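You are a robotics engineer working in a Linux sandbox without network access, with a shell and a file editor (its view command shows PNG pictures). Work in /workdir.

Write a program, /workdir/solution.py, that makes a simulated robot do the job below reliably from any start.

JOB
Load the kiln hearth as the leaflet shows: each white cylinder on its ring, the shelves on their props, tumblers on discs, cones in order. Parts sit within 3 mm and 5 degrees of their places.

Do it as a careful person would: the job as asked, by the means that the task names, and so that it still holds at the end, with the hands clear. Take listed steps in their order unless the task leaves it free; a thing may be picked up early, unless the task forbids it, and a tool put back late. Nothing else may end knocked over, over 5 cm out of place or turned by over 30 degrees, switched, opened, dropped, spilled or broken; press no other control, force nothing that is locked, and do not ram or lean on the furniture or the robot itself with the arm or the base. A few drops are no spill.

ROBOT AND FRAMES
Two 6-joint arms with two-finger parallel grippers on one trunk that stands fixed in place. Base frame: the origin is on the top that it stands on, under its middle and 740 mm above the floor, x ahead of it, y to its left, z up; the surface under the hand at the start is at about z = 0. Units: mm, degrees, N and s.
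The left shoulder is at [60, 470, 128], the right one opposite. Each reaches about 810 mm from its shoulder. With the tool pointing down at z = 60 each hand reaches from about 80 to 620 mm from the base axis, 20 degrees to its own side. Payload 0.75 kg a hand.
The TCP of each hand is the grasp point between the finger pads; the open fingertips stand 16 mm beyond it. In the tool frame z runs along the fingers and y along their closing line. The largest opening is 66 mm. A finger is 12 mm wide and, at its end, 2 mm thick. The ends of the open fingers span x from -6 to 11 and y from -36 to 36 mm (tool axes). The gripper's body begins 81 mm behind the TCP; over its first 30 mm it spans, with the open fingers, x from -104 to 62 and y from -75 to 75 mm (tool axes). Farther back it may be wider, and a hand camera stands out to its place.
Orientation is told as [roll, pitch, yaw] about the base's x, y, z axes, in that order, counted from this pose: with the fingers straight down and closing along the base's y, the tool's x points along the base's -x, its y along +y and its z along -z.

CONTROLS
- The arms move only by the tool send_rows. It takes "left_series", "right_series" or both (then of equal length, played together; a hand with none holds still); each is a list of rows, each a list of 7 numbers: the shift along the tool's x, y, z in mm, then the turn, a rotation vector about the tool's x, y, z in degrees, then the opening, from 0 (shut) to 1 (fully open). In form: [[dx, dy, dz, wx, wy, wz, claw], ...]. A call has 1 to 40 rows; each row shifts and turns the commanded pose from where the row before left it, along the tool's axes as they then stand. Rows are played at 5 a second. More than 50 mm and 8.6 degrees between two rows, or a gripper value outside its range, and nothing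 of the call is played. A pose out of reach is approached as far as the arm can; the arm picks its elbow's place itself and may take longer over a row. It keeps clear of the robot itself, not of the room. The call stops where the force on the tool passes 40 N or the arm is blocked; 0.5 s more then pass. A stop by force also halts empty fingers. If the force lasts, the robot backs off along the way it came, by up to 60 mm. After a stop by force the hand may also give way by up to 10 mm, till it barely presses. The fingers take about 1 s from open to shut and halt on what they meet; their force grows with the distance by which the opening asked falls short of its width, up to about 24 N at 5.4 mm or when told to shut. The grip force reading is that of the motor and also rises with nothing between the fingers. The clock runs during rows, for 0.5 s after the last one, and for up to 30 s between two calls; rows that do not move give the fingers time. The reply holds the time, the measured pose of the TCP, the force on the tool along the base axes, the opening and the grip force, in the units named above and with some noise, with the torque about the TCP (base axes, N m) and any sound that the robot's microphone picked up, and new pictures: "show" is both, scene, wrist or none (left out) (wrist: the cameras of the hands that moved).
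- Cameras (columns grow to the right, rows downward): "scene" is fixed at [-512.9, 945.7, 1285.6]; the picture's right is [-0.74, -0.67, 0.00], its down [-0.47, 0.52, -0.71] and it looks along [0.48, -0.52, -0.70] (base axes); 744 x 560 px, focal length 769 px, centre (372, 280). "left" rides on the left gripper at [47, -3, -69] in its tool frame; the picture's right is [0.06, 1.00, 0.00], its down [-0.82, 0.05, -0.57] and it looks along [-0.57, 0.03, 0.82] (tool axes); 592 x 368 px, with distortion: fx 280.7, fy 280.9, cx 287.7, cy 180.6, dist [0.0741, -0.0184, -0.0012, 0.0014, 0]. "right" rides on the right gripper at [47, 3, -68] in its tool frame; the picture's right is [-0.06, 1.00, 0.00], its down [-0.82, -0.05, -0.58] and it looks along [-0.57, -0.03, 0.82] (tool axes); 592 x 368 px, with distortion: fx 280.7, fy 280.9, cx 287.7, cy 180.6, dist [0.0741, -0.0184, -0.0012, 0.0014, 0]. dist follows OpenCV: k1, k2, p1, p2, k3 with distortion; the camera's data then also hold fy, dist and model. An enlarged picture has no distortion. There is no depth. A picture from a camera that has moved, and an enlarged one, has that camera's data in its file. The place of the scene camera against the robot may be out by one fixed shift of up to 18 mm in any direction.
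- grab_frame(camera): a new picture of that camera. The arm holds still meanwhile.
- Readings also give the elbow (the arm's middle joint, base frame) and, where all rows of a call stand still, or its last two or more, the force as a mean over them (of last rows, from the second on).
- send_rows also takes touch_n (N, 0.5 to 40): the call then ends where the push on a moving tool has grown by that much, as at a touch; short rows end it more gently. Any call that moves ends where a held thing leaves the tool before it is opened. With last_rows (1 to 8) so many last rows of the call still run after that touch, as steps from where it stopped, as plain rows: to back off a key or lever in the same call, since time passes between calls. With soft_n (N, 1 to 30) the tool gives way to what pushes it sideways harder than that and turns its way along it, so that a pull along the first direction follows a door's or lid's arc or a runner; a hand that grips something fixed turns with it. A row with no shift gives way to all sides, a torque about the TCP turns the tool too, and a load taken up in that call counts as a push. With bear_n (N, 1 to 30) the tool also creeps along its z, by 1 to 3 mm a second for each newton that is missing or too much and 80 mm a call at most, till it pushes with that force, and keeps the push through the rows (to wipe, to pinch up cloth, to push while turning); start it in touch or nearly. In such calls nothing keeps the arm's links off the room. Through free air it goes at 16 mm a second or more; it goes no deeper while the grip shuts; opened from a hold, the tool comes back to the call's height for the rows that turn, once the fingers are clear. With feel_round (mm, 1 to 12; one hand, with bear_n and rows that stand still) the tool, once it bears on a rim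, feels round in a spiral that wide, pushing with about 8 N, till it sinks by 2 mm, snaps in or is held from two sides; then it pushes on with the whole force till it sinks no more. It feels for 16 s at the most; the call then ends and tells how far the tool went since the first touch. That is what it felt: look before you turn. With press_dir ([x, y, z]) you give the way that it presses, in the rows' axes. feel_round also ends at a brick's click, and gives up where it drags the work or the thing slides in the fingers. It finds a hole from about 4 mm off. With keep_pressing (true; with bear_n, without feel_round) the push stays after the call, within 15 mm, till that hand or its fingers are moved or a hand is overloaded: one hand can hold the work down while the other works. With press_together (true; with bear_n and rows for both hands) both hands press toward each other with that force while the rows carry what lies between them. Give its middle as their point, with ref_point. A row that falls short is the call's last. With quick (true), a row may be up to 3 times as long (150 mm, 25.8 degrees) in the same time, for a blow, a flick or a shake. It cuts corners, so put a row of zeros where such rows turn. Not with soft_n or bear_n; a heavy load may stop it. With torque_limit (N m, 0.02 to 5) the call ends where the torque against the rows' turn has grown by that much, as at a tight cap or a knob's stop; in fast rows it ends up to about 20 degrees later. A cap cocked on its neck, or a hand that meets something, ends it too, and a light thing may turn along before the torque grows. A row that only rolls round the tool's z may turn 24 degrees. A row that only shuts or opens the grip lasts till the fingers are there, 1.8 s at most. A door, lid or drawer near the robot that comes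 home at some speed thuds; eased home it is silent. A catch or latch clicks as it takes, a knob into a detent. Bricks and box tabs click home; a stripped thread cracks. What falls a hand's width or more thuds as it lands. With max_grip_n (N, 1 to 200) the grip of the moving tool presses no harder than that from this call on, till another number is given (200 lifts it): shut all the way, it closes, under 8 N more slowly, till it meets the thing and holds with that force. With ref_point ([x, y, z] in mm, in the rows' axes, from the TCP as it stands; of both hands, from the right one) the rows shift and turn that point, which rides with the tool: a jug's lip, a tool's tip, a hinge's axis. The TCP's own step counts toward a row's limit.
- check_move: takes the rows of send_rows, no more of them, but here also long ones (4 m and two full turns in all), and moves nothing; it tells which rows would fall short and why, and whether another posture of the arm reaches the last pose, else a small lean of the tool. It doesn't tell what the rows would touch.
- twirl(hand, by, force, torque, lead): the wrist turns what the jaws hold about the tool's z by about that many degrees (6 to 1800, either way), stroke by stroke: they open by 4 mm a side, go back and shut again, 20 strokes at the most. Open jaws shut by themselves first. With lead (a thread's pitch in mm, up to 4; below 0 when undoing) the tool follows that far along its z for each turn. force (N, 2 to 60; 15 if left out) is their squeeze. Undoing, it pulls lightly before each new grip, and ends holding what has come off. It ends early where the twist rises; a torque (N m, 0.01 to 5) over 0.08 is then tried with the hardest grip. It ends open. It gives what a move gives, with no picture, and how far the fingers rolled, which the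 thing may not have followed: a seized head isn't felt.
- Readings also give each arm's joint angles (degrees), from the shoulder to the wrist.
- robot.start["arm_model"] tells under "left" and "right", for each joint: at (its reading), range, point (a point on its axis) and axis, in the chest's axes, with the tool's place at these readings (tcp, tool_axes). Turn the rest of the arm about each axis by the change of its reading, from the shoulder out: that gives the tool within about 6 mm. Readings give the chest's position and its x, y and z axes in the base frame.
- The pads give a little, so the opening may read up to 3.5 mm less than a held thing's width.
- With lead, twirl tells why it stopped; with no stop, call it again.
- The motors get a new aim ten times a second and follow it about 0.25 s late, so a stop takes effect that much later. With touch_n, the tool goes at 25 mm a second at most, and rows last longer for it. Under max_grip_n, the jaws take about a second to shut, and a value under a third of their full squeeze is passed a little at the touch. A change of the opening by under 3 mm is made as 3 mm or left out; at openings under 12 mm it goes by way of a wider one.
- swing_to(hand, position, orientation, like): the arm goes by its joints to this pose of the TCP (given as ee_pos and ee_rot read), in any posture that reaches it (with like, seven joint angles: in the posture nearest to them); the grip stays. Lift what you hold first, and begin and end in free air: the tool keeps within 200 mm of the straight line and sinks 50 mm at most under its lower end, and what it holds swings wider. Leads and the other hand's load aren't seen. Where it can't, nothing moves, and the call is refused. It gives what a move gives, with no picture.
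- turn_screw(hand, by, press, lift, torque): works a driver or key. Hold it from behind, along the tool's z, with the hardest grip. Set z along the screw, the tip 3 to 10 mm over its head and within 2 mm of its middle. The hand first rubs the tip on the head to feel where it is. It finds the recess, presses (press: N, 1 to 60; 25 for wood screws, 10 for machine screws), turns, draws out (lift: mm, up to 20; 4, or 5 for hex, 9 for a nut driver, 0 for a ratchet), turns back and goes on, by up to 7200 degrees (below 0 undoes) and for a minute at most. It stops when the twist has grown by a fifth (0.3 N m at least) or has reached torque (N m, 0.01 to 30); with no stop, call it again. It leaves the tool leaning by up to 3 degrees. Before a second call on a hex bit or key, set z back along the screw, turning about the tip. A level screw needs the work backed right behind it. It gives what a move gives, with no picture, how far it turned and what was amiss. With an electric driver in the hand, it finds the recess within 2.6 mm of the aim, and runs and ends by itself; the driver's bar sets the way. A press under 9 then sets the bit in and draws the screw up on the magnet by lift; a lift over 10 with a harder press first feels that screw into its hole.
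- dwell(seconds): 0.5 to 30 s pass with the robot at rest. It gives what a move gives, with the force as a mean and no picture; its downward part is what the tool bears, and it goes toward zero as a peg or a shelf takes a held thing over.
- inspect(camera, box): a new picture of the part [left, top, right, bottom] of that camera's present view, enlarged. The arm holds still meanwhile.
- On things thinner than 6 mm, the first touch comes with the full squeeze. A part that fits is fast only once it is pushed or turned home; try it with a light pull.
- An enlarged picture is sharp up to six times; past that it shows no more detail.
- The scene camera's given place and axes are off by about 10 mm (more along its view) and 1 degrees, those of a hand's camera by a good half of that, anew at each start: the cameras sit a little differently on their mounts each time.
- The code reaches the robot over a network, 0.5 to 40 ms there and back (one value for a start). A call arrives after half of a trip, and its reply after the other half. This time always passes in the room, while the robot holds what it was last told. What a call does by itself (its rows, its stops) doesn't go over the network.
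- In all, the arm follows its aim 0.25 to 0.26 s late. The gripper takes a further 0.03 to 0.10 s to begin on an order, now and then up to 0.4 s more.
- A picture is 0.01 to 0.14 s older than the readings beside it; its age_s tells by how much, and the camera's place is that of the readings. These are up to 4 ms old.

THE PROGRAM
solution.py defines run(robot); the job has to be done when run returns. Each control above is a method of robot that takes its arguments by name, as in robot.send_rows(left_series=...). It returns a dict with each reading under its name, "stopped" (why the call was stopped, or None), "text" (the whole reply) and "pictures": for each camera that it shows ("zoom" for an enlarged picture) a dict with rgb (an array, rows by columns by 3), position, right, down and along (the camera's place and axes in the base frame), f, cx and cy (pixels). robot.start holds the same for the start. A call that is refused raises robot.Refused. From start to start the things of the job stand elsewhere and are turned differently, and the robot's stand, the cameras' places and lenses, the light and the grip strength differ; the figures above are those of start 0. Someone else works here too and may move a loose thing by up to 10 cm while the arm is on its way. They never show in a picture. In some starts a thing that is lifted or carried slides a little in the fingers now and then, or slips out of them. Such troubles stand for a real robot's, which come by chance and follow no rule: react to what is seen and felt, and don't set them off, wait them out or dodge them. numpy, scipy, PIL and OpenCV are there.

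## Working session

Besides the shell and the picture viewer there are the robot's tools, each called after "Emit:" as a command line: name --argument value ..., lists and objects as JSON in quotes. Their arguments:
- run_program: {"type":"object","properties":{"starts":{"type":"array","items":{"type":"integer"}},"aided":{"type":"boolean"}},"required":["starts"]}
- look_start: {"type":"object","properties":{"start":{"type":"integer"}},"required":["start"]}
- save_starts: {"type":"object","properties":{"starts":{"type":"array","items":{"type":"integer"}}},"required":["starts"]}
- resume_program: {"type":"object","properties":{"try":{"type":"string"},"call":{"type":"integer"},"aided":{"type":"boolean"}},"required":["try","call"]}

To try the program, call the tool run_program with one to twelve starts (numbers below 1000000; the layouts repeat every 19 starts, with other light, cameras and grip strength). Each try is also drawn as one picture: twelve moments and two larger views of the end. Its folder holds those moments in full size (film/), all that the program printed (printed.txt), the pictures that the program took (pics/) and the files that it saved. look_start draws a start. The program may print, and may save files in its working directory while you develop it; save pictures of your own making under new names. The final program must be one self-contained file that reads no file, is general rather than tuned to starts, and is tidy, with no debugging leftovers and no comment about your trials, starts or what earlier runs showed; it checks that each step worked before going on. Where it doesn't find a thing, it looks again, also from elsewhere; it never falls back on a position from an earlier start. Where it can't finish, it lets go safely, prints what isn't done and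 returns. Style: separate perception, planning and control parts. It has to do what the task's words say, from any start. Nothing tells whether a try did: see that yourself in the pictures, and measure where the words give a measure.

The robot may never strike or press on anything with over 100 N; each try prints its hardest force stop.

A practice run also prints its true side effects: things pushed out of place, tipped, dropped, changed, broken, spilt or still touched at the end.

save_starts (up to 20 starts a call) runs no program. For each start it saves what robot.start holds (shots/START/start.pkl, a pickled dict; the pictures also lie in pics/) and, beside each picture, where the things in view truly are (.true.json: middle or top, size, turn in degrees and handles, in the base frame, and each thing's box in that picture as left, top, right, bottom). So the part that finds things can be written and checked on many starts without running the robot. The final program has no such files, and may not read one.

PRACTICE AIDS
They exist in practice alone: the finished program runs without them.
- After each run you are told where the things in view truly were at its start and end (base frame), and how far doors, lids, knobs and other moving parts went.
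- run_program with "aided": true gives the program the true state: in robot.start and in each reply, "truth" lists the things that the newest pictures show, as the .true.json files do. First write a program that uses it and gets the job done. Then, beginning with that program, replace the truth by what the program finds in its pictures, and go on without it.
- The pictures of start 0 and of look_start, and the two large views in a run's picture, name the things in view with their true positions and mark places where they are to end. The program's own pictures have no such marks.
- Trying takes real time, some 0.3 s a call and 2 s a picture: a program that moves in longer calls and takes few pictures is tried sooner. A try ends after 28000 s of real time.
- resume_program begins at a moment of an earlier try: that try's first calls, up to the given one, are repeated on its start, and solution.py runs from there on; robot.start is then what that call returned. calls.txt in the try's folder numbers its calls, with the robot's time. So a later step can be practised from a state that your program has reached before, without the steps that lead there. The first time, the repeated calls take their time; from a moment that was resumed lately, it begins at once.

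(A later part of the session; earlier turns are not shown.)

Emit:
run_program --starts '[5]'

```text
start 5: the program ran to its end; ended at 0 s after 14 calls; force stops 0; side effects: none; picture: runs/022_start5/film.png
truly, at the start (base frame, mm): kiln hearth middle [340.0, 27.0, 23.0], turned -92.0 degrees; shelf prop middle [168.0, 243.0, 13.0], turned -117.0 degrees; shelf prop middle [272.0, 420.0, 47.0], turned 76.0 degrees; shelf prop middle [198.0, 537.0, 38.0], turned 162.0 degrees; shelf prop middle [298.0, 225.0, 47.0], turned 4.0 degrees; narrow porcelain cylinder middle [163.0, -167.0, 18.0], turned 88.0 degrees; medium porcelain cylinder middle [638.0, -259.0, 27.0], turned -88.0 degrees; wide porcelain cylinder middle [390.0, -154.0, 33.0], turned 0.0 degrees; kiln shelf middle [462.0, 325.0, 22.0], turned -90.0 degrees; firing disc middle [288.0, -216.0, 13.0], turned 31.0 degrees; dipped tumbler middle [567.0, -250.0, 26.0], turned -62.0 degrees; kiln shelf middle [372.0, 325.0, 22.0], turned -90.0 degrees; firing disc middle [442.0, -352.0, 13.0], turned 57.0 degrees; dipped tumbler middle [382.0, -262.0, 35.0], turned -90.0 degrees; cone plaque middle [96.0, -194.0, 7.0], turned -119.0 degrees; witness cone middle [411.0, -207.0, 39.0], turned 145.0 degrees
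truly, at the end (base frame, mm): kiln hearth middle [340.0, 27.0, 23.0], turned -92.0 degrees; shelf prop middle [168.0, 243.0, 13.0], turned -117.0 degrees; shelf prop middle [272.0, 420.0, 47.0], turned 76.0 degrees; shelf prop middle [198.0, 537.0, 38.0], turned 162.0 degrees; shelf prop middle [298.0, 225.0, 47.0], turned 4.0 degrees; narrow porcelain cylinder middle [163.0, -167.0, 18.0], turned 88.0 degrees; medium porcelain cylinder middle [638.0, -259.0, 27.0], turned -88.0 degrees; wide porcelain cylinder middle [390.0, -154.0, 33.0], turned 0.0 degrees; kiln shelf middle [462.0, 325.0, 22.0], turned -90.0 degrees; firing disc middle [288.0, -216.0, 13.0], turned 31.0 degrees; dipped tumbler middle [567.0, -250.0, 26.0], turned -62.0 degrees; kiln shelf middle [372.0, 325.0, 22.0], turned -90.0 degrees; firing disc middle [442.0, -352.0, 13.0], turned 57.0 degrees; dipped tumbler middle [382.0, -262.0, 35.0], turned -90.0 degrees; cone plaque middle [96.0, -194.0, 7.0], turned -119.0 degrees; witness cone middle [411.0, -207.0, 39.0], turned 145.0 degrees
rt by 49.0 mm and 0.0 degrees; no clear posture reaches the last pose from here; it does with the tool turned by [0.0, 15.0, 0.
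90 -193 30 90 [ 84.  -1. 133.  -0.  48.  -6.] right hand would fall short: row 1 (row 1: the arm would meet the robot's body; short by 50.0 mm and 14.0 degrees; no clear posture reaches the last pose from here; it does with the tool turned by [0.0, 15.0, 0
90 -193 30 -90 [ 84.  -1. 133.   0.  48. 174.] right hand would fall short: row 1 (row 1: the arm would meet the robot's body; short by 49.0 mm and 14.0 degrees; no clear posture reaches the last pose from here; it does with the tool turned by [0.0, 15.0, 0
90 -193 130 0 [ 84. -12. 122.   0.  70.  84.] right hand would fall short: row 1 (row 1: the arm would meet the robot's body; short by 41.0 mm and 0.0 degrees; no clear posture reaches the last pose from here; it does with the tool turned by [0.0, 15.0, 0.
90 -245 30 0 [ 82. -10. 143.   0.  47.  82.] right hand would fall short: row 1 (row 1: the arm would meet the robot's body; short by 34.0 mm and 0.0 degrees; no clear posture reaches the last pose from here; it does with the tool turned by [-11.0, 11.0, 
90 -245 30 90 [ 82. -10. 143.  -0.  47.  -8.] right hand would fall short: row 1 (row 1: the arm would meet the robot's body; short by 36.0 mm and 10.0 degrees; no clear posture reaches the last pose from here; it does with the tool turned by [-11.0, 11.0,
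110 -245 30 90 [ 77.  -9. 142.  -0.  47. -13.] right hand would fall short: row 1 (row 1: the arm would meet the robot's body; short by 5.0 mm and 1.0 degrees; no clear posture reaches the last pose from here; it does with the tool turned by [-11.0, 11.0, 0
90 -100 30 90 [ 85.  13. 112.  -0.  54.  -5.] right hand would fall short: row 1 (row 1: the arm would meet the robot's body; short by 74.0 mm and 21.0 degrees; no clear posture reaches the last pose from here; it does with the tool turned by [0.0, 30.0, 1
90 -100 30 0 [ 85.  13. 112.   0.  54.  85.] right hand would fall short: row 1 (row 1: the arm would meet the robot's body; short by 71.0 mm and 0.0 degrees; no clear posture reaches the last pose from here; it does with the tool turned by [0.0, 30.0, 1.
75 -27 60 0 [88. 22. 92.  0. 66. 88.] right hand would fall short: row 1 (row 1: the arm would meet the robot's body; short by 102.0 mm and 0.0 degrees; no clear posture reaches the last pose from here; it does with the tool turned by [0.0, 30.0, 1
90 -193 30 0 [ 74.   2. 131.  18.  53.  62.] every row is in reach
```

```bash
cd /workdir && ls -la . src dev && wc -l src/*.py
```

```text
.:
total 80
drwxr-xr-x 10 agent agent  4096 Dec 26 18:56 .
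drwxr-xr-x 22 root  root   4096 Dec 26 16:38 ..
drwxr-xr-x  2 agent agent  4096 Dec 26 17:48 data
drwxr-xr-x  2 agent agent  4096 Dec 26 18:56 data_bak
drwxr-xr-x  3 agent agent  4096 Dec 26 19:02 dev
-rw-r--r--  1 agent agent 25812 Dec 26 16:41 layouts.txt
drwxr-xr-x  2 agent agent  4096 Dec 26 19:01 pics
-rw-r--r--  1 agent agent    37 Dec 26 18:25 resume.txt
drwxr-xr-x 42 agent agent  4096 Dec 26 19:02 runs
drwxr-xr-x 21 agent agent  4096 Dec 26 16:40 shots
-rw-r--r--  1 agent agent   822 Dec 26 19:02 solution.py
drwxr-xr-x  2 agent agent  4096 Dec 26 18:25 src
drwxr-xr-x  3 agent agent  4096 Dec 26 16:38 start0

dev:
total 396
drwxr-xr-x  3 agent agent   4096 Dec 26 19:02 .
drwxr-xr-x 10 agent agent   4096 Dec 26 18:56 ..
drwxr-xr-x  2 agent agent   4096 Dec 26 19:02 __pycache__
-rw-r--r--  1 agent agent   1080 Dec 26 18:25 c1.py
-rw-r--r--  1 agent agent 233720 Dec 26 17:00 cal.pkl
-rw-r--r--  1 agent agent    504 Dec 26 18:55 ed.py
-rw-r--r--  1 agent agent    395 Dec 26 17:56 ev.sh
-rw-r--r--  1 agent agent   1533 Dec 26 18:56 f1.py
-rw-r--r--  1 agent agent   1412 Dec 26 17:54 f2.py
-rw-r--r--  1 agent agent    645 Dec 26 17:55 f3.py
-rw-r--r--  1 agent agent    318 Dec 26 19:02 full_stub.py
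-rw-r--r--  1 agent agent    261 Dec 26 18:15 k1.py
-rw-r--r--  1 agent agent   5186 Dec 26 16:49 kin.py
-rw-r--r--  1 agent agent   2935 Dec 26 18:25 lib.py
-rw-r--r--  1 agent agent   3196 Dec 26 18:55 live.py
-rw-r--r--  1 agent agent   3138 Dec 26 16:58 m1.py
-rw-r--r--  1 agent agent   1980 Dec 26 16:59 m2.py
-rw-r--r--  1 agent agent   2908 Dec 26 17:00 m3.py
-rw-r--r--  1 agent agent   1474 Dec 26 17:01 m4.py
-rw-r--r--  1 agent agent    787 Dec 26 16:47 mont.py
-rw-r--r--  1 agent agent    742 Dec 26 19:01 o1.py
-rw-r--r--  1 agent agent   1587 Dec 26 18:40 p1.py
-rw-r--r--  1 agent agent    594 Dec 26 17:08 plot.py
-rw-r--r--  1 agent agent    906 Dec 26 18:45 rec.py
-rw-r--r--  1 agent agent    834 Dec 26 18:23 s1.py
-rw-r--r--  1 agent agent    901 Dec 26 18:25 s2.py
-rw-r--r--  1 agent agent    605 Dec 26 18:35 show.py
-rw-r--r--  1 agent agent    844 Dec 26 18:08 t1.py
-rw-r--r--  1 agent agent   2701 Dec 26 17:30 t2.py
-rw-r--r--  1 agent agent   1500 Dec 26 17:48 t3.py
-rw-r--r--  1 agent agent   3268 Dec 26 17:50 t4.py
-rw-r--r--  1 agent agent    361 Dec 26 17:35 truth.py
-rw-r--r--  1 agent agent    779 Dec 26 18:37 z1.py
-rw-r--r--  1 agent agent    770 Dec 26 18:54 z2.py
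-rw-r--r--  1 agent agent   1520 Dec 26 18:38 z3.py
-rw-r--r--  1 agent agent    460 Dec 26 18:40 z4.py
-rw-r--r--  1 agent agent    396 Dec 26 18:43 z5.py
-rw-r--r--  1 agent agent   1080 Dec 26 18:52 z6.py
-rw-r--r--  1 agent agent    329 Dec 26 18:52 z7.py
-rw-r--r--  1 agent agent    501 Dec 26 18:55 z8.py
-rw-r--r--  1 agent agent    730 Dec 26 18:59 z9.py

src:
total 156
drwxr-xr-x  2 agent agent  4096 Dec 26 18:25 .
drwxr-xr-x 10 agent agent  4096 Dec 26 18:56 ..
-rw-r--r--  1 agent agent 13960 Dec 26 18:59 a_geometry.py
-rw-r--r--  1 agent agent  7507 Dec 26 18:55 b1_robot.py
-rw-r--r--  1 agent agent  8859 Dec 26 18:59 b2_things.py
-rw-r--r--  1 agent agent 15407 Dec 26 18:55 c_vision.py
-rw-r--r--  1 agent agent  8187 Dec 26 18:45 d1_calibration.py
-rw-r--r--  1 agent agent 15093 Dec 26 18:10 d2_finder.py
-rw-r--r--  1 agent agent  6187 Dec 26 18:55 d3_tracking.py
-rw-r--r--  1 agent agent  6897 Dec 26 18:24 e1_routes.py
-rw-r--r--  1 agent agent 10846 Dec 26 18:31 e2_grasps.py
-rw-r--r--  1 agent agent  7884 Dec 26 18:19 e3_transfers.py
-rw-r--r--  1 agent agent  6645 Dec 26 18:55 f1_arm.py
-rw-r--r--  1 agent agent  1864 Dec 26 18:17 g1_cell.py
-rw-r--r--  1 agent agent  7419 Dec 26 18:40 g2_survey.py
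-rw-r--r--  1 agent agent  9813 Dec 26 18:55 g3_handling.py
-rw-r--r--  1 agent agent  2037 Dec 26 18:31 h_job.py
   323 src/a_geometry.py
   154 src/b1_robot.py
   196 src/b2_things.py
   288 src/c_vision.py
   170 src/d1_calibration.py
   294 src/d2_finder.py
   125 src/d3_tracking.py
   121 src/e1_routes.py
   200 src/e2_grasps.py
   145 src/e3_transfers.py
   142 src/f1_arm.py
    41 src/g1_cell.py
   131 src/g2_survey.py
   197 src/g3_handling.py
    51 src/h_job.py
  2578 total
```

```bash
cd /workdir && cat src/a_geometry.py src/b1_robot.py src/b2_things.py
```

```text
"""Load the kiln hearth as the leaflet shows.

Sections: geometry, models of the things and of the robot, perception, planning, control, the job.
Lengths are in mm and angles in degrees. A pose is a 4 x 4 matrix; a twist is a shift followed by a
rotation vector, both along the base axes.
"""
import contextlib
import copy
import itertools
from dataclasses import dataclass
from functools import cached_property

import cv2
import numpy as np
from scipy.cluster.hierarchy import fcluster, linkage
from scipy.optimize import least_squares
from scipy.spatial import ConvexHull
from scipy.spatial.transform import Rotation

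# ======================================================================================================
# Geometry
# ======================================================================================================

X, Y, Z = np.eye(3)
NEXT, PREVIOUS = np.array([[1, 2, 0], [2, 0, 1]])


def unit(v):
    v = np.asarray(v, float)
    return v / np.maximum(np.sqrt(dot(v, v)), 1e-12)[..., None]


def cross(a, b):
    return a.take(NEXT, -1) * b.take(PREVIOUS, -1) - a.take(PREVIOUS, -1) * b.take(NEXT, -1)


def dot(a, b):
    return np.einsum("...i,...i->...", a, b)


def turn(rotation_vector):
    return cv2.Rodrigues(np.radians(np.asarray(rotation_vector, float)))[0]


def turn_vector(matrix):
    return Rotation.from_matrix(matrix).as_rotvec(degrees=True)


def angle_between(a, b):
    return np.degrees(np.arccos(np.clip(dot(unit(a), unit(b)), -1, 1)))


def make_pose(rotation=np.eye(3), position=(0, 0, 0)):
    pose = np.eye(4)
    pose[:3, :3], pose[:3, 3] = rotation, position
    return pose


def flat_pose(x, y, z, yaw=0.0):
    return make_pose(turn(Z * yaw), (x, y, z))


def yaw_of(pose):
    return np.degrees(np.arctan2(pose[1, 0] - pose[0, 1], pose[0, 0] + pose[1, 1]))


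def inverse(pose):
    return make_pose(pose[:3, :3].T, -pose[:3, :3].T @ pose[:3, 3])


def transform(pose, points):
    return points @ pose[:3, :3].T + pose[:3, 3]


def transform_each(poses, points):
    return points @ np.swapaxes(poses[:, :3, :3], 1, 2) + poses[:, None, :3, 3]


def shifted(poses, shift):
    poses = poses.copy()
    poses[..., :3, 3] += shift
    return poses


def motion(twist, pivot):
    """The rigid motion that turns about the pivot and shifts it by the twist."""
    rotation = turn(twist[3:])
    return make_pose(rotation, pivot + twist[:3] - rotation @ pivot)


def twist_between(start, end, pivot=None):
    """The twist about the pivot (the start's origin if none) that takes one pose to the other."""
    pivot = start[:3, 3] if pivot is None else pivot
    change = end @ inverse(start)
    return np.concatenate([transform(change, pivot) - pivot, turn_vector(change[:3, :3])])


def blend(start, end, share):
    return motion(twist_between(start, end) * share, start[:3, 3]) @ start


def straight_line(start, end, spacing=8.0):
    steps = int(np.linalg.norm(twist_between(start, end) * [1, 1, 1, 3, 3, 3]) / spacing) + 1
    return np.array([blend(start, end, share) for share in np.linspace(0, 1, steps + 1)])


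def rectangle(size_x, size_y, x=0.0, y=0.0):
    return np.array([[1, -1], [1, 1], [-1, 1], [-1, -1]]) * [size_x / 2, size_y / 2] + [x, y]


def polygon(radius, corners, x=0.0, y=0.0):
    angles = np.arange(corners) * 2 * np.pi / corners
    return np.column_stack([np.cos(angles), np.sin(angles)]) * radius + [x, y]


def at_height(outline, z):
    return np.column_stack([outline, np.full(len(outline), float(z))])


def along(start, end, spacing):
    count = max(2, int(round(np.linalg.norm(end - start) / spacing)))
    return start + np.outer((np.arange(count) + 0.5) / count, end - start)


class Solid:
    """A convex solid, as its corners and its faces' planes."""

    def __init__(self, corners):
        hull = ConvexHull(corners)
        self.corners = np.asarray(corners, float)[hull.vertices]
        self.planes = np.unique(hull.equations.round(5) + 0.0, axis=0)
        self.triangles = np.asarray(corners, float)[hull.simplices]
        self.centre = (self.corners.min(0) + self.corners.max(0)) / 2
        self.radius = np.linalg.norm(self.corners - self.centre, axis=1).max()

    def distance(self, points):
        return (points @ self.planes[:, :3].T + self.planes[:, 3]).max(-1)

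    def blocks(self, points, eye, margin):
        """Which points the solid, grown by the margin, hides from the eye."""
        rays = eye - points
        near = np.linalg.norm(cross(unit(rays), self.centre - points), axis=1) < self.radius + 2 * abs(margin)
        hidden = np.zeros(len(points), bool)
        if near.any():
            outside = points[near] @ self.planes[:, :3].T + self.planes[:, 3] - margin
            rate = rays[near] @ self.planes[:, :3].T
            crossing = -outside / np.where(np.abs(rate) < 1e-9, 1e-9, rate)
            enter = np.where(rate <= -1e-9, crossing, 0).max(1)
            leave = np.where(rate > -1e-9, crossing, 1).min(1)
            hidden[near] = np.maximum(enter, 0) < np.minimum(leave, 1)
        return hidden

    @cached_property
    def surface(self):
        """Points spread over the surface, closer together on small solids."""
        points, spacing = [], max(3.5, self.radius / 6)
        for a, b, c in self.triangles:
            steps = int(np.ceil(max(map(np.linalg.norm, (b - a, c - a, c - b))) / spacing * 2))
            i, j = np.triu_indices(steps + 1)
            points.append(a + np.outer(i / steps, b - a) + np.outer(1 - j / steps, c - a))
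        points = np.vstack(points)
        _, first = np.unique(np.floor(points / spacing), axis=0, return_index=True)
        return np.vstack([self.corners, points[first]])


def block(low, high):
    return Solid(np.array(list(itertools.product(*zip(low, high))), float))


class Shape:
    """A thing's model: convex solids, and samples of the edges that a camera can see on it.

    A sample has a core point, a tangent, the normals of the two faces that meet there, the width by which the
    edge is chamfered or rounded, a weight, a mark and, where it is known, the direction towards its brighter side.
    """

    LEFT, RIGHT, INSIDE, ROUND = 1, -1, 2, 3

    def __init__(self, spacing=2.5):
        self.spacing = spacing
        self.solids = []
        self.samples = np.zeros((0, 18))

    def add_edge(self, core, tangent, face_a, face_b, radius=0.0, weight=1.0, bright=(0, 0, 0), mark=0):
        columns = [np.broadcast_to(v, core.shape) for v in (core, tangent, face_a, face_b, bright)]
        columns += [np.full((len(core), 1), float(v)) for v in (radius, weight, mark)]
        self.samples = np.vstack([self.samples, np.hstack(columns)])
        return self

    def add_prism(self, bottom, top, chamfers=0.0, weights=(0.5, 1.0, 1.0), mark=0):
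        """A solid between two outlines; the chamfers and weights are those of its bottom, side and top edges."""
        self.solids.append(Solid(np.vstack([bottom, top])))
        axis = unit(cross(top[1] - top[0], top[2] - top[1]))
        walls = unit(cross(np.roll(bottom, -1, 0) - bottom, top - bottom))
        for i, wall in enumerate(walls):
            j = (i + 1) % len(walls)
            edges = ((bottom[i], bottom[j], -axis), (bottom[j], top[j], walls[j]), (top[i], top[j], axis))
            for (start, end, face), radius, weight in zip(edges, np.broadcast_to(chamfers, 3), weights):
                if weight:
                    inward = (wall + face) / (1 + wall @ face)
                    core = along(start, end, self.spacing) - radius * inward
                    self.add_edge(core, unit(end - start), wall, face, radius, weight, mark=mark)
        return self

    def add_box(self, outline, low, high, *edges):
        return self.add_prism(at_height(outline, low), at_height(outline, high), *edges)

    def circle(self, radius, x, y, z):
        outward = at_height(polygon(1, int(2 * np.pi * radius / self.spacing)), 0)
        return outward * radius + [x, y, z], cross(Z, outward), outward

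    def add_ring(self, radius, width, x, y, z):
        """A dark ring drawn on a level face."""
        for side in (1, -1):
            core, tangent, outward = self.circle(radius + side * width / 2, x, y, z)
            self.add_edge(core, tangent, Z, Z, bright=side * outward)
        return self

    def add_recess(self, outline, z, weight):
        """The mouth of a recess in a level face."""
        corners = at_height(outline, z)
        for start, end in zip(corners, np.roll(corners, -1, 0)):
            tangent = unit(end - start)
            self.add_edge(along(start, end, self.spacing), tangent, Z, Z, 0, weight, cross(tangent, Z))
        return self

    @cached_property
    def corners(self):
        return np.vstack([solid.corners for solid in self.solids])

    @cached_property
    def bounds(self):
        """The centre and radius of a ball that holds the shape."""
        centre = (self.corners.min(0) + self.corners.max(0)) / 2
        return centre, np.linalg.norm(self.corners - centre, axis=1).max()

    def thinned(self, count):
        """The same shape with at most so many edge samples."""
        thin = copy.copy(self)
        thin.samples = self.samples[np.unique(np.linspace(0, len(self.samples) - 1, count).astype(int))]
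        return thin

    def edges_seen_from(self, eye):
        """The samples as seen from one or many eyes in the shape's frame; those that face away have no weight.

        A chamfer that shows has two edges, which lie by its split on either side of its point.
        """
        core, tangent, face_a, face_b, bright = (self.samples[:, i:i + 3] for i in range(0, 15, 3))
        radius, weight, is_round = self.samples[:, 15:16], self.samples[:, 16], self.samples[:, 17] == self.ROUND
        sight, middle = unit(eye[..., None, :] - core), unit(face_a + face_b)
        a, b = dot(face_a, sight), dot(face_b, sight)
        crease = (a > 0) & (b > 0)
        split = radius * (face_a - face_b) / 2 * ((dot(middle, sight) > 0) & ~is_round)[..., None]
        bulge = np.where((a > b)[..., None], radius * face_a - split, radius * face_b + split)
        if is_round.any():
            across = unit(cross(np.broadcast_to(tangent, sight.shape), sight))
            outward = across * np.sign(dot(across, middle))[..., None]
            bulge = np.where(is_round[:, None], radius * unit(crease[..., None] * middle + 0.5 * outward), bulge)
        showing = np.where(crease, np.where(is_round, np.minimum(0.5 / (radius[:, 0] + 1e-6), 1), 1.0), np.clip(np.maximum(a, b) / 0.06, 0, 1))
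        return core + bulge, tangent, bright, split, weight * showing


class Cylinder(Shape):
    """An upright cylinder about the origin with chamfers; or, if its wall and floor are given, a rounded cup."""

    def __init__(self, radius, height, foot, lip, wall=0.0, floor=0.0):
        super().__init__()
        self.radius, self.bore, self.top = radius, radius - wall, height / 2
        self.solids = [Solid(np.vstack([at_height(polygon(radius, 20), z) for z in (-self.top, self.top)]))]
        rim = self.ROUND if wall else 0
        core, tangent, outward = self.circle(radius - foot, 0, 0, foot - self.top)
        self.add_edge(core, tangent, outward, -Z, foot, 0.7, mark=rim)
        core, tangent, outward = self.circle(radius - lip, 0, 0, self.top - lip)
        self.add_edge(core, tangent, outward, Z, lip, mark=rim)
        for mark in (self.LEFT, self.RIGHT):
            self.add_edge(along(Z * (foot - self.top), Z * (self.top - lip), self.spacing), Z, Z, Z, mark=mark)
        if wall:
            core, tangent, outward = self.circle(self.bore + lip, 0, 0, self.top - lip)
            self.add_edge(core, tangent, -outward, Z, lip, mark=rim)
            core, tangent, outward = self.circle(self.bore, 0, 0, floor - self.top)
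            self.add_edge(core, tangent, -outward, Z, weight=0.7, mark=self.INSIDE)

    def edges_seen_from(self, eye):
        points, *directions, weight = super().edges_seen_from(eye)
        core, mark, eye = self.samples[:, :3], self.samples[:, 17], eye[..., None, :]
        radial = unit(eye * [1, 1, 0])
        cosine = np.minimum(self.radius / np.maximum(dot(radial, eye), 1e-6), 1)[..., None]
        sides = core + self.radius * (cosine * radial + mark[:, None] * np.sqrt(1 - cosine ** 2) * cross(Z, radial))
        at_mouth = core + (eye - core) * ((self.top - core[:, 2]) / np.maximum(eye[..., 2] - core[:, 2], 1))[..., None]
        through_mouth = np.linalg.norm(at_mouth[..., :2], axis=-1) < self.bore - 0.7
        weight = np.where(mark == self.INSIDE, weight * through_mouth, weight)
        is_side = np.abs(mark) == 1
        slant = np.clip(5 * (dot(radial, eye) - self.radius) / np.linalg.norm(eye, axis=-1), 0, 1)
        return np.where(is_side[:, None], sides, points), *directions, np.where(is_side, slant, weight)


@dataclass(eq=False)
class Body:
    """A shape at a pose."""
    shape: Shape
    pose: np.ndarray

    @property
    def position(self):
        return self.pose[:3, 3]

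    @property
    def corners(self):
        return transform(self.pose, self.shape.corners)

    def hides(self, points, eye, margin):
        centre, radius = self.shape.bounds
        centre, middle = transform(self.pose, centre), points.mean(0) if len(points) else eye
        nearest = eye + (middle - eye) * np.clip((centre - eye) @ (middle - eye) / (dot(middle - eye, middle - eye) + 1), 0, 1)
        if np.linalg.norm(centre - nearest) > radius + np.abs(points - middle).max(initial=0) * 1.8 + 2 * abs(margin):
            return np.zeros(len(points), bool)
        local = inverse(self.pose)
        points, eye = transform(local, points), transform(local, eye)
        return np.any([solid.blocks(points, eye, margin) for solid in self.shape.solids], axis=0)

    def distance(self, points):
        points = transform(inverse(self.pose), points)
        return np.min([solid.distance(points) for solid in self.shape.solids], axis=0)


# ======================================================================================================
# Models: the robot
# ======================================================================================================

SIDES = {"left": 1, "right": -1}
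WIDEST = 66.0          # the gripper's largest opening
FINGERTIP = 16.0       # how far the fingertips stand beyond the TCP
WRIST = 200.0          # from the wrist's centre to the TCP
UPPER_ARM, FOREARM, ELBOW_CRANK = np.hypot(60, 300), 300.0, np.degrees(np.arctan2(60, 300))
JOINT_STEPS = np.array([[0, 0, 0], [0, 0, 0], [60, 0, 300], [200, 0, 0], [100, 0, 0], [105, 0, 0]], float)
JOINT_AXES = (2, 1, 1, 0, 1, 0)
FLANGE = make_pose(turn(Y * 90), X * 95)
USABLE_JOINTS = np.array([[-110, -85, 26, -115, 14, -165], [73, 64, 165, 115, 118, 165]], float)
CAMERA_PLACE = np.array([47.0, -2.8, -68.5])   # the left hand's camera in its tool's frame, as drawn
PARKS = np.array([[waist, lean, bend, 0, 105, 0] for lean, bend in ((-45, 115), (-25, 95)) for waist in (0, 20, -20, 40)], float)
< truncated lines 341-352 >
... poses[..., j, i] = np.sin(np.radians(angles))
    poses[..., i, j] = -poses[..., j, i]
    return poses


def joint_signs(side):
    return np.array([-side, 1, 1, -side, 1, -side])


def link_frames(side, joints):
    """The poses of the six links and of the tool, for one or many rows of joint angles."""
    angles = joints * joint_signs(side) - [0, 0, 90, 0, 0, 0]
    frames = [make_pose(position=shoulder(side))]
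    for index, (axis, step) in enumerate(zip(JOINT_AXES, JOINT_STEPS)):
        link = axis_turns(axis, angles[..., index])
        link[..., :3, 3] = step
        frames.append(frames[-1] @ link)
    return np.stack([*frames[1:], frames[-1] @ FLANGE], axis=-3)


def solve_joints(side, tools):
    """The joint angles, elbow up and wrist bent down, for one or many tool poses; NaN where out of reach."""
    x, y, z = np.moveaxis(tools[..., :3, 3] - WRIST * tools[..., :3, 2] - shoulder(side), -1, 0)
    cosine = (x * x + y * y + z * z - UPPER_ARM ** 2 - FOREARM ** 2) / (2 * UPPER_ARM * FOREARM)
    bend = np.arccos(np.where(np.abs(cosine) < 1, cosine, np.nan))
    lean = np.arctan2(np.hypot(x, y), z) - np.arctan2(FOREARM * np.sin(bend), UPPER_ARM + FOREARM * cosine)
    waist, lean, bend = np.degrees([np.arctan2(y, x), lean, bend])
    forearm = axis_turns(2, waist) @ axis_turns(1, lean + bend - 90)
    wrist = np.swapaxes(forearm[..., :3, :3], -1, -2) @ tools[..., :3, :3] @ FLANGE[:3, :3].T
    twist, pitch, roll = np.degrees([np.arctan2(wrist[..., 1, 0], -wrist[..., 2, 0]),
                                     np.arccos(np.clip(wrist[..., 0, 0], -1, 1)),
                                     np.arctan2(wrist[..., 0, 1], wrist[..., 0, 2])])
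    return np.stack([waist, lean - ELBOW_CRANK, bend + ELBOW_CRANK, twist, pitch, roll], -1) * joint_signs(side)


def joint_room(joints):
    """The least angle that any joint has left within its usable range; negative outside of it."""
    room = np.minimum(joints - USABLE_JOINTS[0], USABLE_JOINTS[1] - joints).min(-1)
    return np.nan_to_num(room, nan=-90.0)


class ArmModel:
    """Where an arm's tool and camera truly are, given the angles that its motors read.

    The errors are: six joint offsets, six joint sags, the base's twist and the camera mount's twist.
    """

    SPREAD = np.array([3] * 6 + [0.01, 0.5, 0.5, 0.5, 0.5, 0.01] + [4, 4, 3, 0.5, 0.5, 0.5] + [5] * 3 + [0.7] * 3)

    def __init__(self, side, mount, errors=np.zeros(24)):
        self.side, self.given_mount, self.errors = side, mount, errors
        self.base = motion(errors[12:18], shoulder(side) * [1, 1, 0])
        self.mount = mount @ motion(errors[18:], np.zeros(3))

    def moved(self, shift):
        """The same model with a correction in the base frame."""
        model = copy.copy(self)
        model.base = shift @ self.base
        return model

    def offsets(self, joints):
        frames = link_frames(self.side, joints)
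        axes = np.stack([frames[..., i, :3, axis] for i, axis in enumerate(JOINT_AXES)], -2)
        weight = frames[..., 6:, :3, 3] - 110 * frames[..., 6:, :3, 2]
        levers = cross(weight - frames[..., :6, :3, 3], -Z)
        return self.errors[:6] + self.errors[6:12] * dot(axes, levers) * joint_signs(self.side) / 400

    def frames(self, joints):
        return self.base @ link_frames(self.side, joints + self.offsets(joints))

    def tool(self, joints):
        return self.frames(joints)[..., 6, :, :]

    def camera(self, joints):
        return self.tool(joints) @ self.mount

    def rough_joints(self, tools):
        return solve_joints(self.side, inverse(self.base) @ tools) - self.errors[:6]

    def joints(self, tools):
        true = solve_joints(self.side, inverse(self.base) @ tools)
        return true - self.offsets(true - self.offsets(true))


def solids_shape(*solids):
    shape = Shape()
    shape.solids = list(solids)
    return shape


def finger_section(z, x_from, x_to, inner, outer):
    return [[x, y, z] for x in (x_from, x_to) for y in (inner, outer)]


FINGER = solids_shape(
    Solid(finger_section(16, -3, 6, 0, 2.5) + finger_section(-8, -14, 17, 1, 13)),
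    Solid(finger_section(-8, -14, 17, 1, 13) + finger_section(-50, -34, 38, 3, 31)),
    block((-36, -8, -81), (40, 31, -50)))
OTHER_FINGER = solids_shape(*(Solid(solid.corners * [1, -1, 1]) for solid in FINGER.solids))
PALM = solids_shape(block((-42, -76, -112), (42, 76, -80)), block((38, -16, -92), (66, 16, -60)),
                    block((-106, -26, -158), (-40, 26, -100)), block((-45, -32, -170), (30, 32, -110)))
LINKS = {1: solids_shape(block((-24, -36, 110), (24, 36, 325)), block((0, -48, 272), (88, 48, 328))),
         2: solids_shape(block((-25, -48, -24), (70, 48, 24)), block((70, -24, -20), (205, 24, 20))),
         3: solids_shape(block((-5, -40, -26), (125, 40, 26))),
         4: solids_shape(block((-20, -36, -30), (75, 36, 62)))}
PEDESTAL = solids_shape(Solid(np.vstack([at_height(polygon(112, 16), z) for z in (0, 22)])),
                        Solid(np.vstack([at_height(polygon(78, 16), z) for z in (0, 82)])),
                        Solid(np.vstack([at_height(polygon(60, 12), z) for z in (0, 170)])),
                        block((-200, -55, 0), (0, 55, 72)))
MAST = solids_shape(Solid(np.vstack([at_height(polygon(48, 16), z) for z in (0, 40)])),
                    Solid(np.vstack([at_height(polygon(38, 12), z) for z in (0, 110)])),
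                    Solid(np.vstack([at_height(polygon(26, 8), 80), at_height(polygon(26, 8, -160), 520)])),
                    block((-190, -70, 500), (-40, 70, 780)))
STAND = [Body(PEDESTAL, make_pose(position=shoulder(side) * [1, 1, 0])) for side in SIDES.values()]
STAND.append(Body(MAST, np.eye(4)))


def finger_bodies(tool, opening):
    return [Body(FINGER, tool @ make_pose(position=Y * opening / 2)),
            Body(OTHER_FINGER, tool @ make_pose(position=-Y * opening / 2))]


def arm_bodies(frames, opening):
    """An arm's links, palm and fingers."""
    links = [Body(shape, frames[..., index, :, :]) for index, shape in LINKS.items()]
    return [*links, Body(PALM, frames[..., 6, :, :]), *finger_bodies(frames[..., 6, :, :], opening)]


# ======================================================================================================
# Models: the things of the job, and the leaflet's plan
# ======================================================================================================

HEARTH_TOP, POCKET_DEPTH = 46.0, 5.0
RINGS = {"wide": (31, 43, 0), "narrow": (21, -43, 40), "medium": (26, -43, -34)}
POCKETS = [(x, y) for x in (43, -43) for y in (94, -94)]
BOARD_TOP, SLAT_TOP = 9.0, 17.0
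SOCKETS, SOCKET_DEPTH = (34, 0, -34), 8.0
CONE_RADII = (10.4, 3.95)


def hearth_shape():
    """The hearth; its x points to the rear, its origin lies on the table under the plate's middle."""
    shape = Shape(3.0).add_box(rectangle(176, 250), 26, HEARTH_TOP, 0, (0, 1, 1))
    for radius, x, y in RINGS.values():
        shape.add_ring(radius, 1.8, x, y, HEARTH_TOP)
    for x, y in POCKETS:
        shape.add_recess(rectangle(58.5, 30.4, x, y), HEARTH_TOP, 0.5)
    shape.solids += [block((-90, -127, 0), (90, 127, 26)), block((-120, -50, 5), (-90, 50, 22))]
    return shape


def plaque_shape():
    shape = Shape(2.0).add_box(rectangle(30, 100), -7, 7)
    for y in SOCKETS:
        shape.add_recess(polygon(12.45, 3, 0, y), 7, 1.0)
    return shape


def tile_shape():
    shape = Shape(2.0).add_box(rectangle(34, 36), -35, -31, 0.7, (0.3, 0.3, 1), Shape.ROUND)
    shape.add_box(rectangle(6.5, 36), -31, -14.5, 0.7, (0, 0.3, 0), Shape.ROUND)
    return shape.add_box(rectangle(7, 36), -14.5, 15, 0.7, (0.7, 1, 1), Shape.ROUND)


def shelf_shape():
    shape = Shape(4.0).add_box(rectangle(58, 226), -5, 5, (1, 0, 1))
    shape.samples[np.abs(shape.samples[:, 3]) > 0.5, 16] *= 3   # the short edges alone fix it lengthwise
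    return shape


def cone_shape():
    base, top = (at_height(polygon(radius, 3), z) for radius, z in zip(CONE_RADII, (-30, 30)))
    return Shape(2.0).add_prism(base, top, 0, (0.7, 1, 1))


def board_shape(with_rack):
    shape = Shape(5.0).add_box(rectangle(290, 260), 0, BOARD_TOP, 0, (0.3, 0, 1))
    if with_rack:
        shape.add_box(rectangle(34, 124, -116, -60), BOARD_TOP, 17, 0, (0.3, 0, 1))
    else:
        for y in (80, -80):
            shape.add_box(rectangle(160, 12, 58, y), BOARD_TOP, SLAT_TOP, 0, (0, 0, 0.3))
    return shape


def leaflet_shape():
    """The leaflet on its stand; the origin is the middle of its lower edge."""
    side = np.array([[0, 0, 0], [188, 0, 0], [166, 0, 252]], float)
    shape = solids_shape(Solid(np.vstack([side + Y * 210, side - Y * 210])))
    corners = [side[0] + Y * 210, side[0] - Y * 210, side[2] - Y * 210, side[2] + Y * 210]
    face = unit(cross(corners[1] - corners[0], corners[2] - corners[1]))
    for start, end in zip(corners, corners[1:] + corners[:1]):
        tangent = unit(end - start)
        shape.add_edge(along(start, end, 6.0), tangent, face, face, bright=cross(face, tangent))
    return shape


HEARTH = hearth_shape()
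BOARDS = {1: board_shape(False), -1: board_shape(True)}
LEAFLET = leaflet_shape()
TABLETOP = Shape(8.0).add_box(rectangle(800, 1400), -30, 0, 0, (0, 0, 1))
WALLS = solids_shape(block((400, -900, 0), (600, 900, 1200)), block((-600, -900, 0), (600, -700, 1200)))
GROUND = Body(solids_shape(block((-2000, -2000, -100), (2000, 2000, 0))), np.eye(4))


@dataclass(eq=False)
class Kind:
    """A kind of part, in the frame in which it is loaded: z up, x to the hearth's rear."""
    name: str
    shape: Shape
    tint: tuple            # log(red / green) and log(blue / green), less those of the grey table
    turns: int             # it looks the same after 1 / turns of a turn about its z; 0 for a round part
    rests: tuple = (-Z,)   # the directions that can point down when it lies at rest, the usual one first
    flips: bool = False    # it looks the same upside down
    mottle: float = 0.0    # how far its tint varies from spot to spot

    @cached_property
    def symmetries(self):
        count = self.turns or 24
        spins = [make_pose(turn(Z * 360 * i / count)) for i in range(count)]
        return np.array(spins + [spin @ make_pose(turn(X * 180)) for spin in spins if self.flips])

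    @cached_property
    def mass_centre(self):
        grid = np.array(list(itertools.product(*np.linspace(self.shape.corners.min(0), self.shape.corners.max(0), 24).T)))
        return Z * grid[Body(self.shape, np.eye(4)).distance(grid) < 0.01, 2].mean()

    def resting(self, down, x, y, level, yaw):
        """The pose in which it lies on a level with the given direction down."""
        axis = cross(down, -Z) if abs(down[2]) < 0.999 else X
        rotation = turn(Z * yaw) @ turn(unit(axis) * angle_between(down, -Z))
        return make_pose(rotation, (x, y, level + (self.shape.corners @ down).max()))

    def yaws(self, down, step):
        """The yaws at which it looks different, when it lies with the given direction down."""
        same = sum(angle_between(symmetry[:3, :3] @ down, down) < 1 for symmetry in self.symmetries)
        return np.linspace(0, 360 / same, 1 if same > 6 else int(np.ceil(360 / same / step)), endpoint=False)


def leaning(towards, angle):
    """The direction that points down in a part that leans by the angle."""
    return np.sin(np.radians(angle)) * towards - np.cos(np.radians(angle)) * Z


def cup(name, diameter, height, tint):
    return Kind(name, Cylinder(diameter / 2, height, 2.0, 1.8, 3.4, 7.0), tint, 0, (-Z, X, leaning(X, 15), Z))


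def cone(name, tint):
    return Kind(name, cone_shape(), tint, 3, (-Z, unit([-60, 0, 3.22]), leaning(-X, 25), leaning(-X, 55)))


WHITE = (0.04, -0.02)
WIDE = cup("wide cylinder", 56, 48, WHITE)
MEDIUM = cup("medium cylinder", 46, 54, WHITE)
NARROW = cup("narrow cylinder", 36, 60, WHITE)
GREEN = cup("green tumbler", 42, 52, (-0.21, -0.15))
BLUE = cup("blue tumbler", 42, 52, (-0.24, 0.34))
PROP = Kind("prop", Shape().add_box(rectangle(54, 26), -37.5, 37.5, (1, 0, 1)), (0.21, -0.31), 2,
            (-Z, Y, leaning(Y, 22), leaning(X, 16), X), True)
SHELF = Kind("shelf", shelf_shape(), (0.04, -0.15), 2, (-Z, Z), True, 0.08)
DISC = Kind("disc", Cylinder(25.96, 8, 1.0, 1.0), (0.52, -0.31), 0, (-Z, Z, leaning(X, 15), leaning(X, 40)), True)
PLAQUE = Kind("plaque", plaque_shape(), (0.01, 0.02), 1, (-Z, X, -X, leaning(X, 18), leaning(-X, 18), Z))
TILE = Kind("tile", tile_shape(), (0.47, -0.18), 2, (-Z, unit([46, 0, 13.5]), leaning(Y, 15), leaning(X, 15), Y))
YELLOW = cone("yellow cone", (0.12, -0.76))
PINK = cone("pink cone", (0.43, 0.11))
PURPLE = cone("purple cone", (0.22, 0.47))
KINDS = [WIDE, MEDIUM, NARROW, GREEN, BLUE, PROP, SHELF, DISC, PLAQUE, TILE, YELLOW, PINK, PURPLE]
COUNTS = {kind: {PROP: 4, SHELF: 2, DISC: 2}.get(kind, 1) for kind in KINDS}


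@dataclass(eq=False)
class Part(Body):
    """A body of a kind."""
    kind: Kind = None


def part(kind, pose):
    return Part(kind.shape, pose, kind)


@dataclass(eq=False)
class Slot:
    """A place in the leaflet: its pose in the hearth's frame, and the places that it rests on."""
    name: str
    kind: Kind
    pose: np.ndarray
    bases: tuple = ()
    depth: float = 0.0   # of the recess that it goes into

    @property
    def level(self):
        return transform(self.pose, self.kind.shape.corners)[:, 2].min()


def leaflet_plan():
    """The places in the order of the leaflet's steps."""
    def slot(name, kind, x, y, level, bases=(), depth=0.0):
        return Slot(name, kind, kind.resting(-Z, x, y, level - depth, 0), tuple(bases), depth)

    def top(base):
        return transform(base.pose, base.kind.shape.corners)[:, 2].max()

    rows, sides = {"rear": 43, "front": -43}, {"left": 1, "right": -1}
    cups = [slot(kind.name, kind, *RINGS[ring][1:], HEARTH_TOP)
            for ring, kind in (("narrow", NARROW), ("wide", WIDE), ("medium", MEDIUM))]
    props = {(row, side): slot(f"{row} {side} prop", PROP, x, 94 * sides[side], HEARTH_TOP, (), POCKET_DEPTH)
             for side in ("right", "left") for row, x in rows.items()}
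    rear, front = (slot(f"{row} shelf", SHELF, x, 0, top(props[row, "left"]), [props[row, side] for side in sides])
                   for row, x in rows.items())
    discs = [slot(f"{side} disc", DISC, 43, 55 * sign, top(rear), [rear]) for side, sign in sides.items()]
    tumblers = [slot(kind.name, kind, *disc.pose[:2, 3], top(disc), [disc]) for kind, disc in zip((GREEN, BLUE), discs)]
    plaque = slot("plaque", PLAQUE, -43, 40, top(front), [front])
    tile = slot("tile", TILE, -43, -65, top(front), [front])
    cones = [slot(kind.name, kind, -43, 40 + y, top(plaque), [plaque], SOCKET_DEPTH)
             for kind, y in zip((YELLOW, PINK, PURPLE), SOCKETS)]
    return [*cups, *props.values(), rear, front, *discs, *tumblers, plaque, tile, *cones]


PLAN = leaflet_plan()
LEVELS = {kind: np.array([0, BOARD_TOP, SLAT_TOP, *(slot.level for slot in PLAN if slot.kind in (kind, WIDE, DISC))])
          for kind in KINDS}
```

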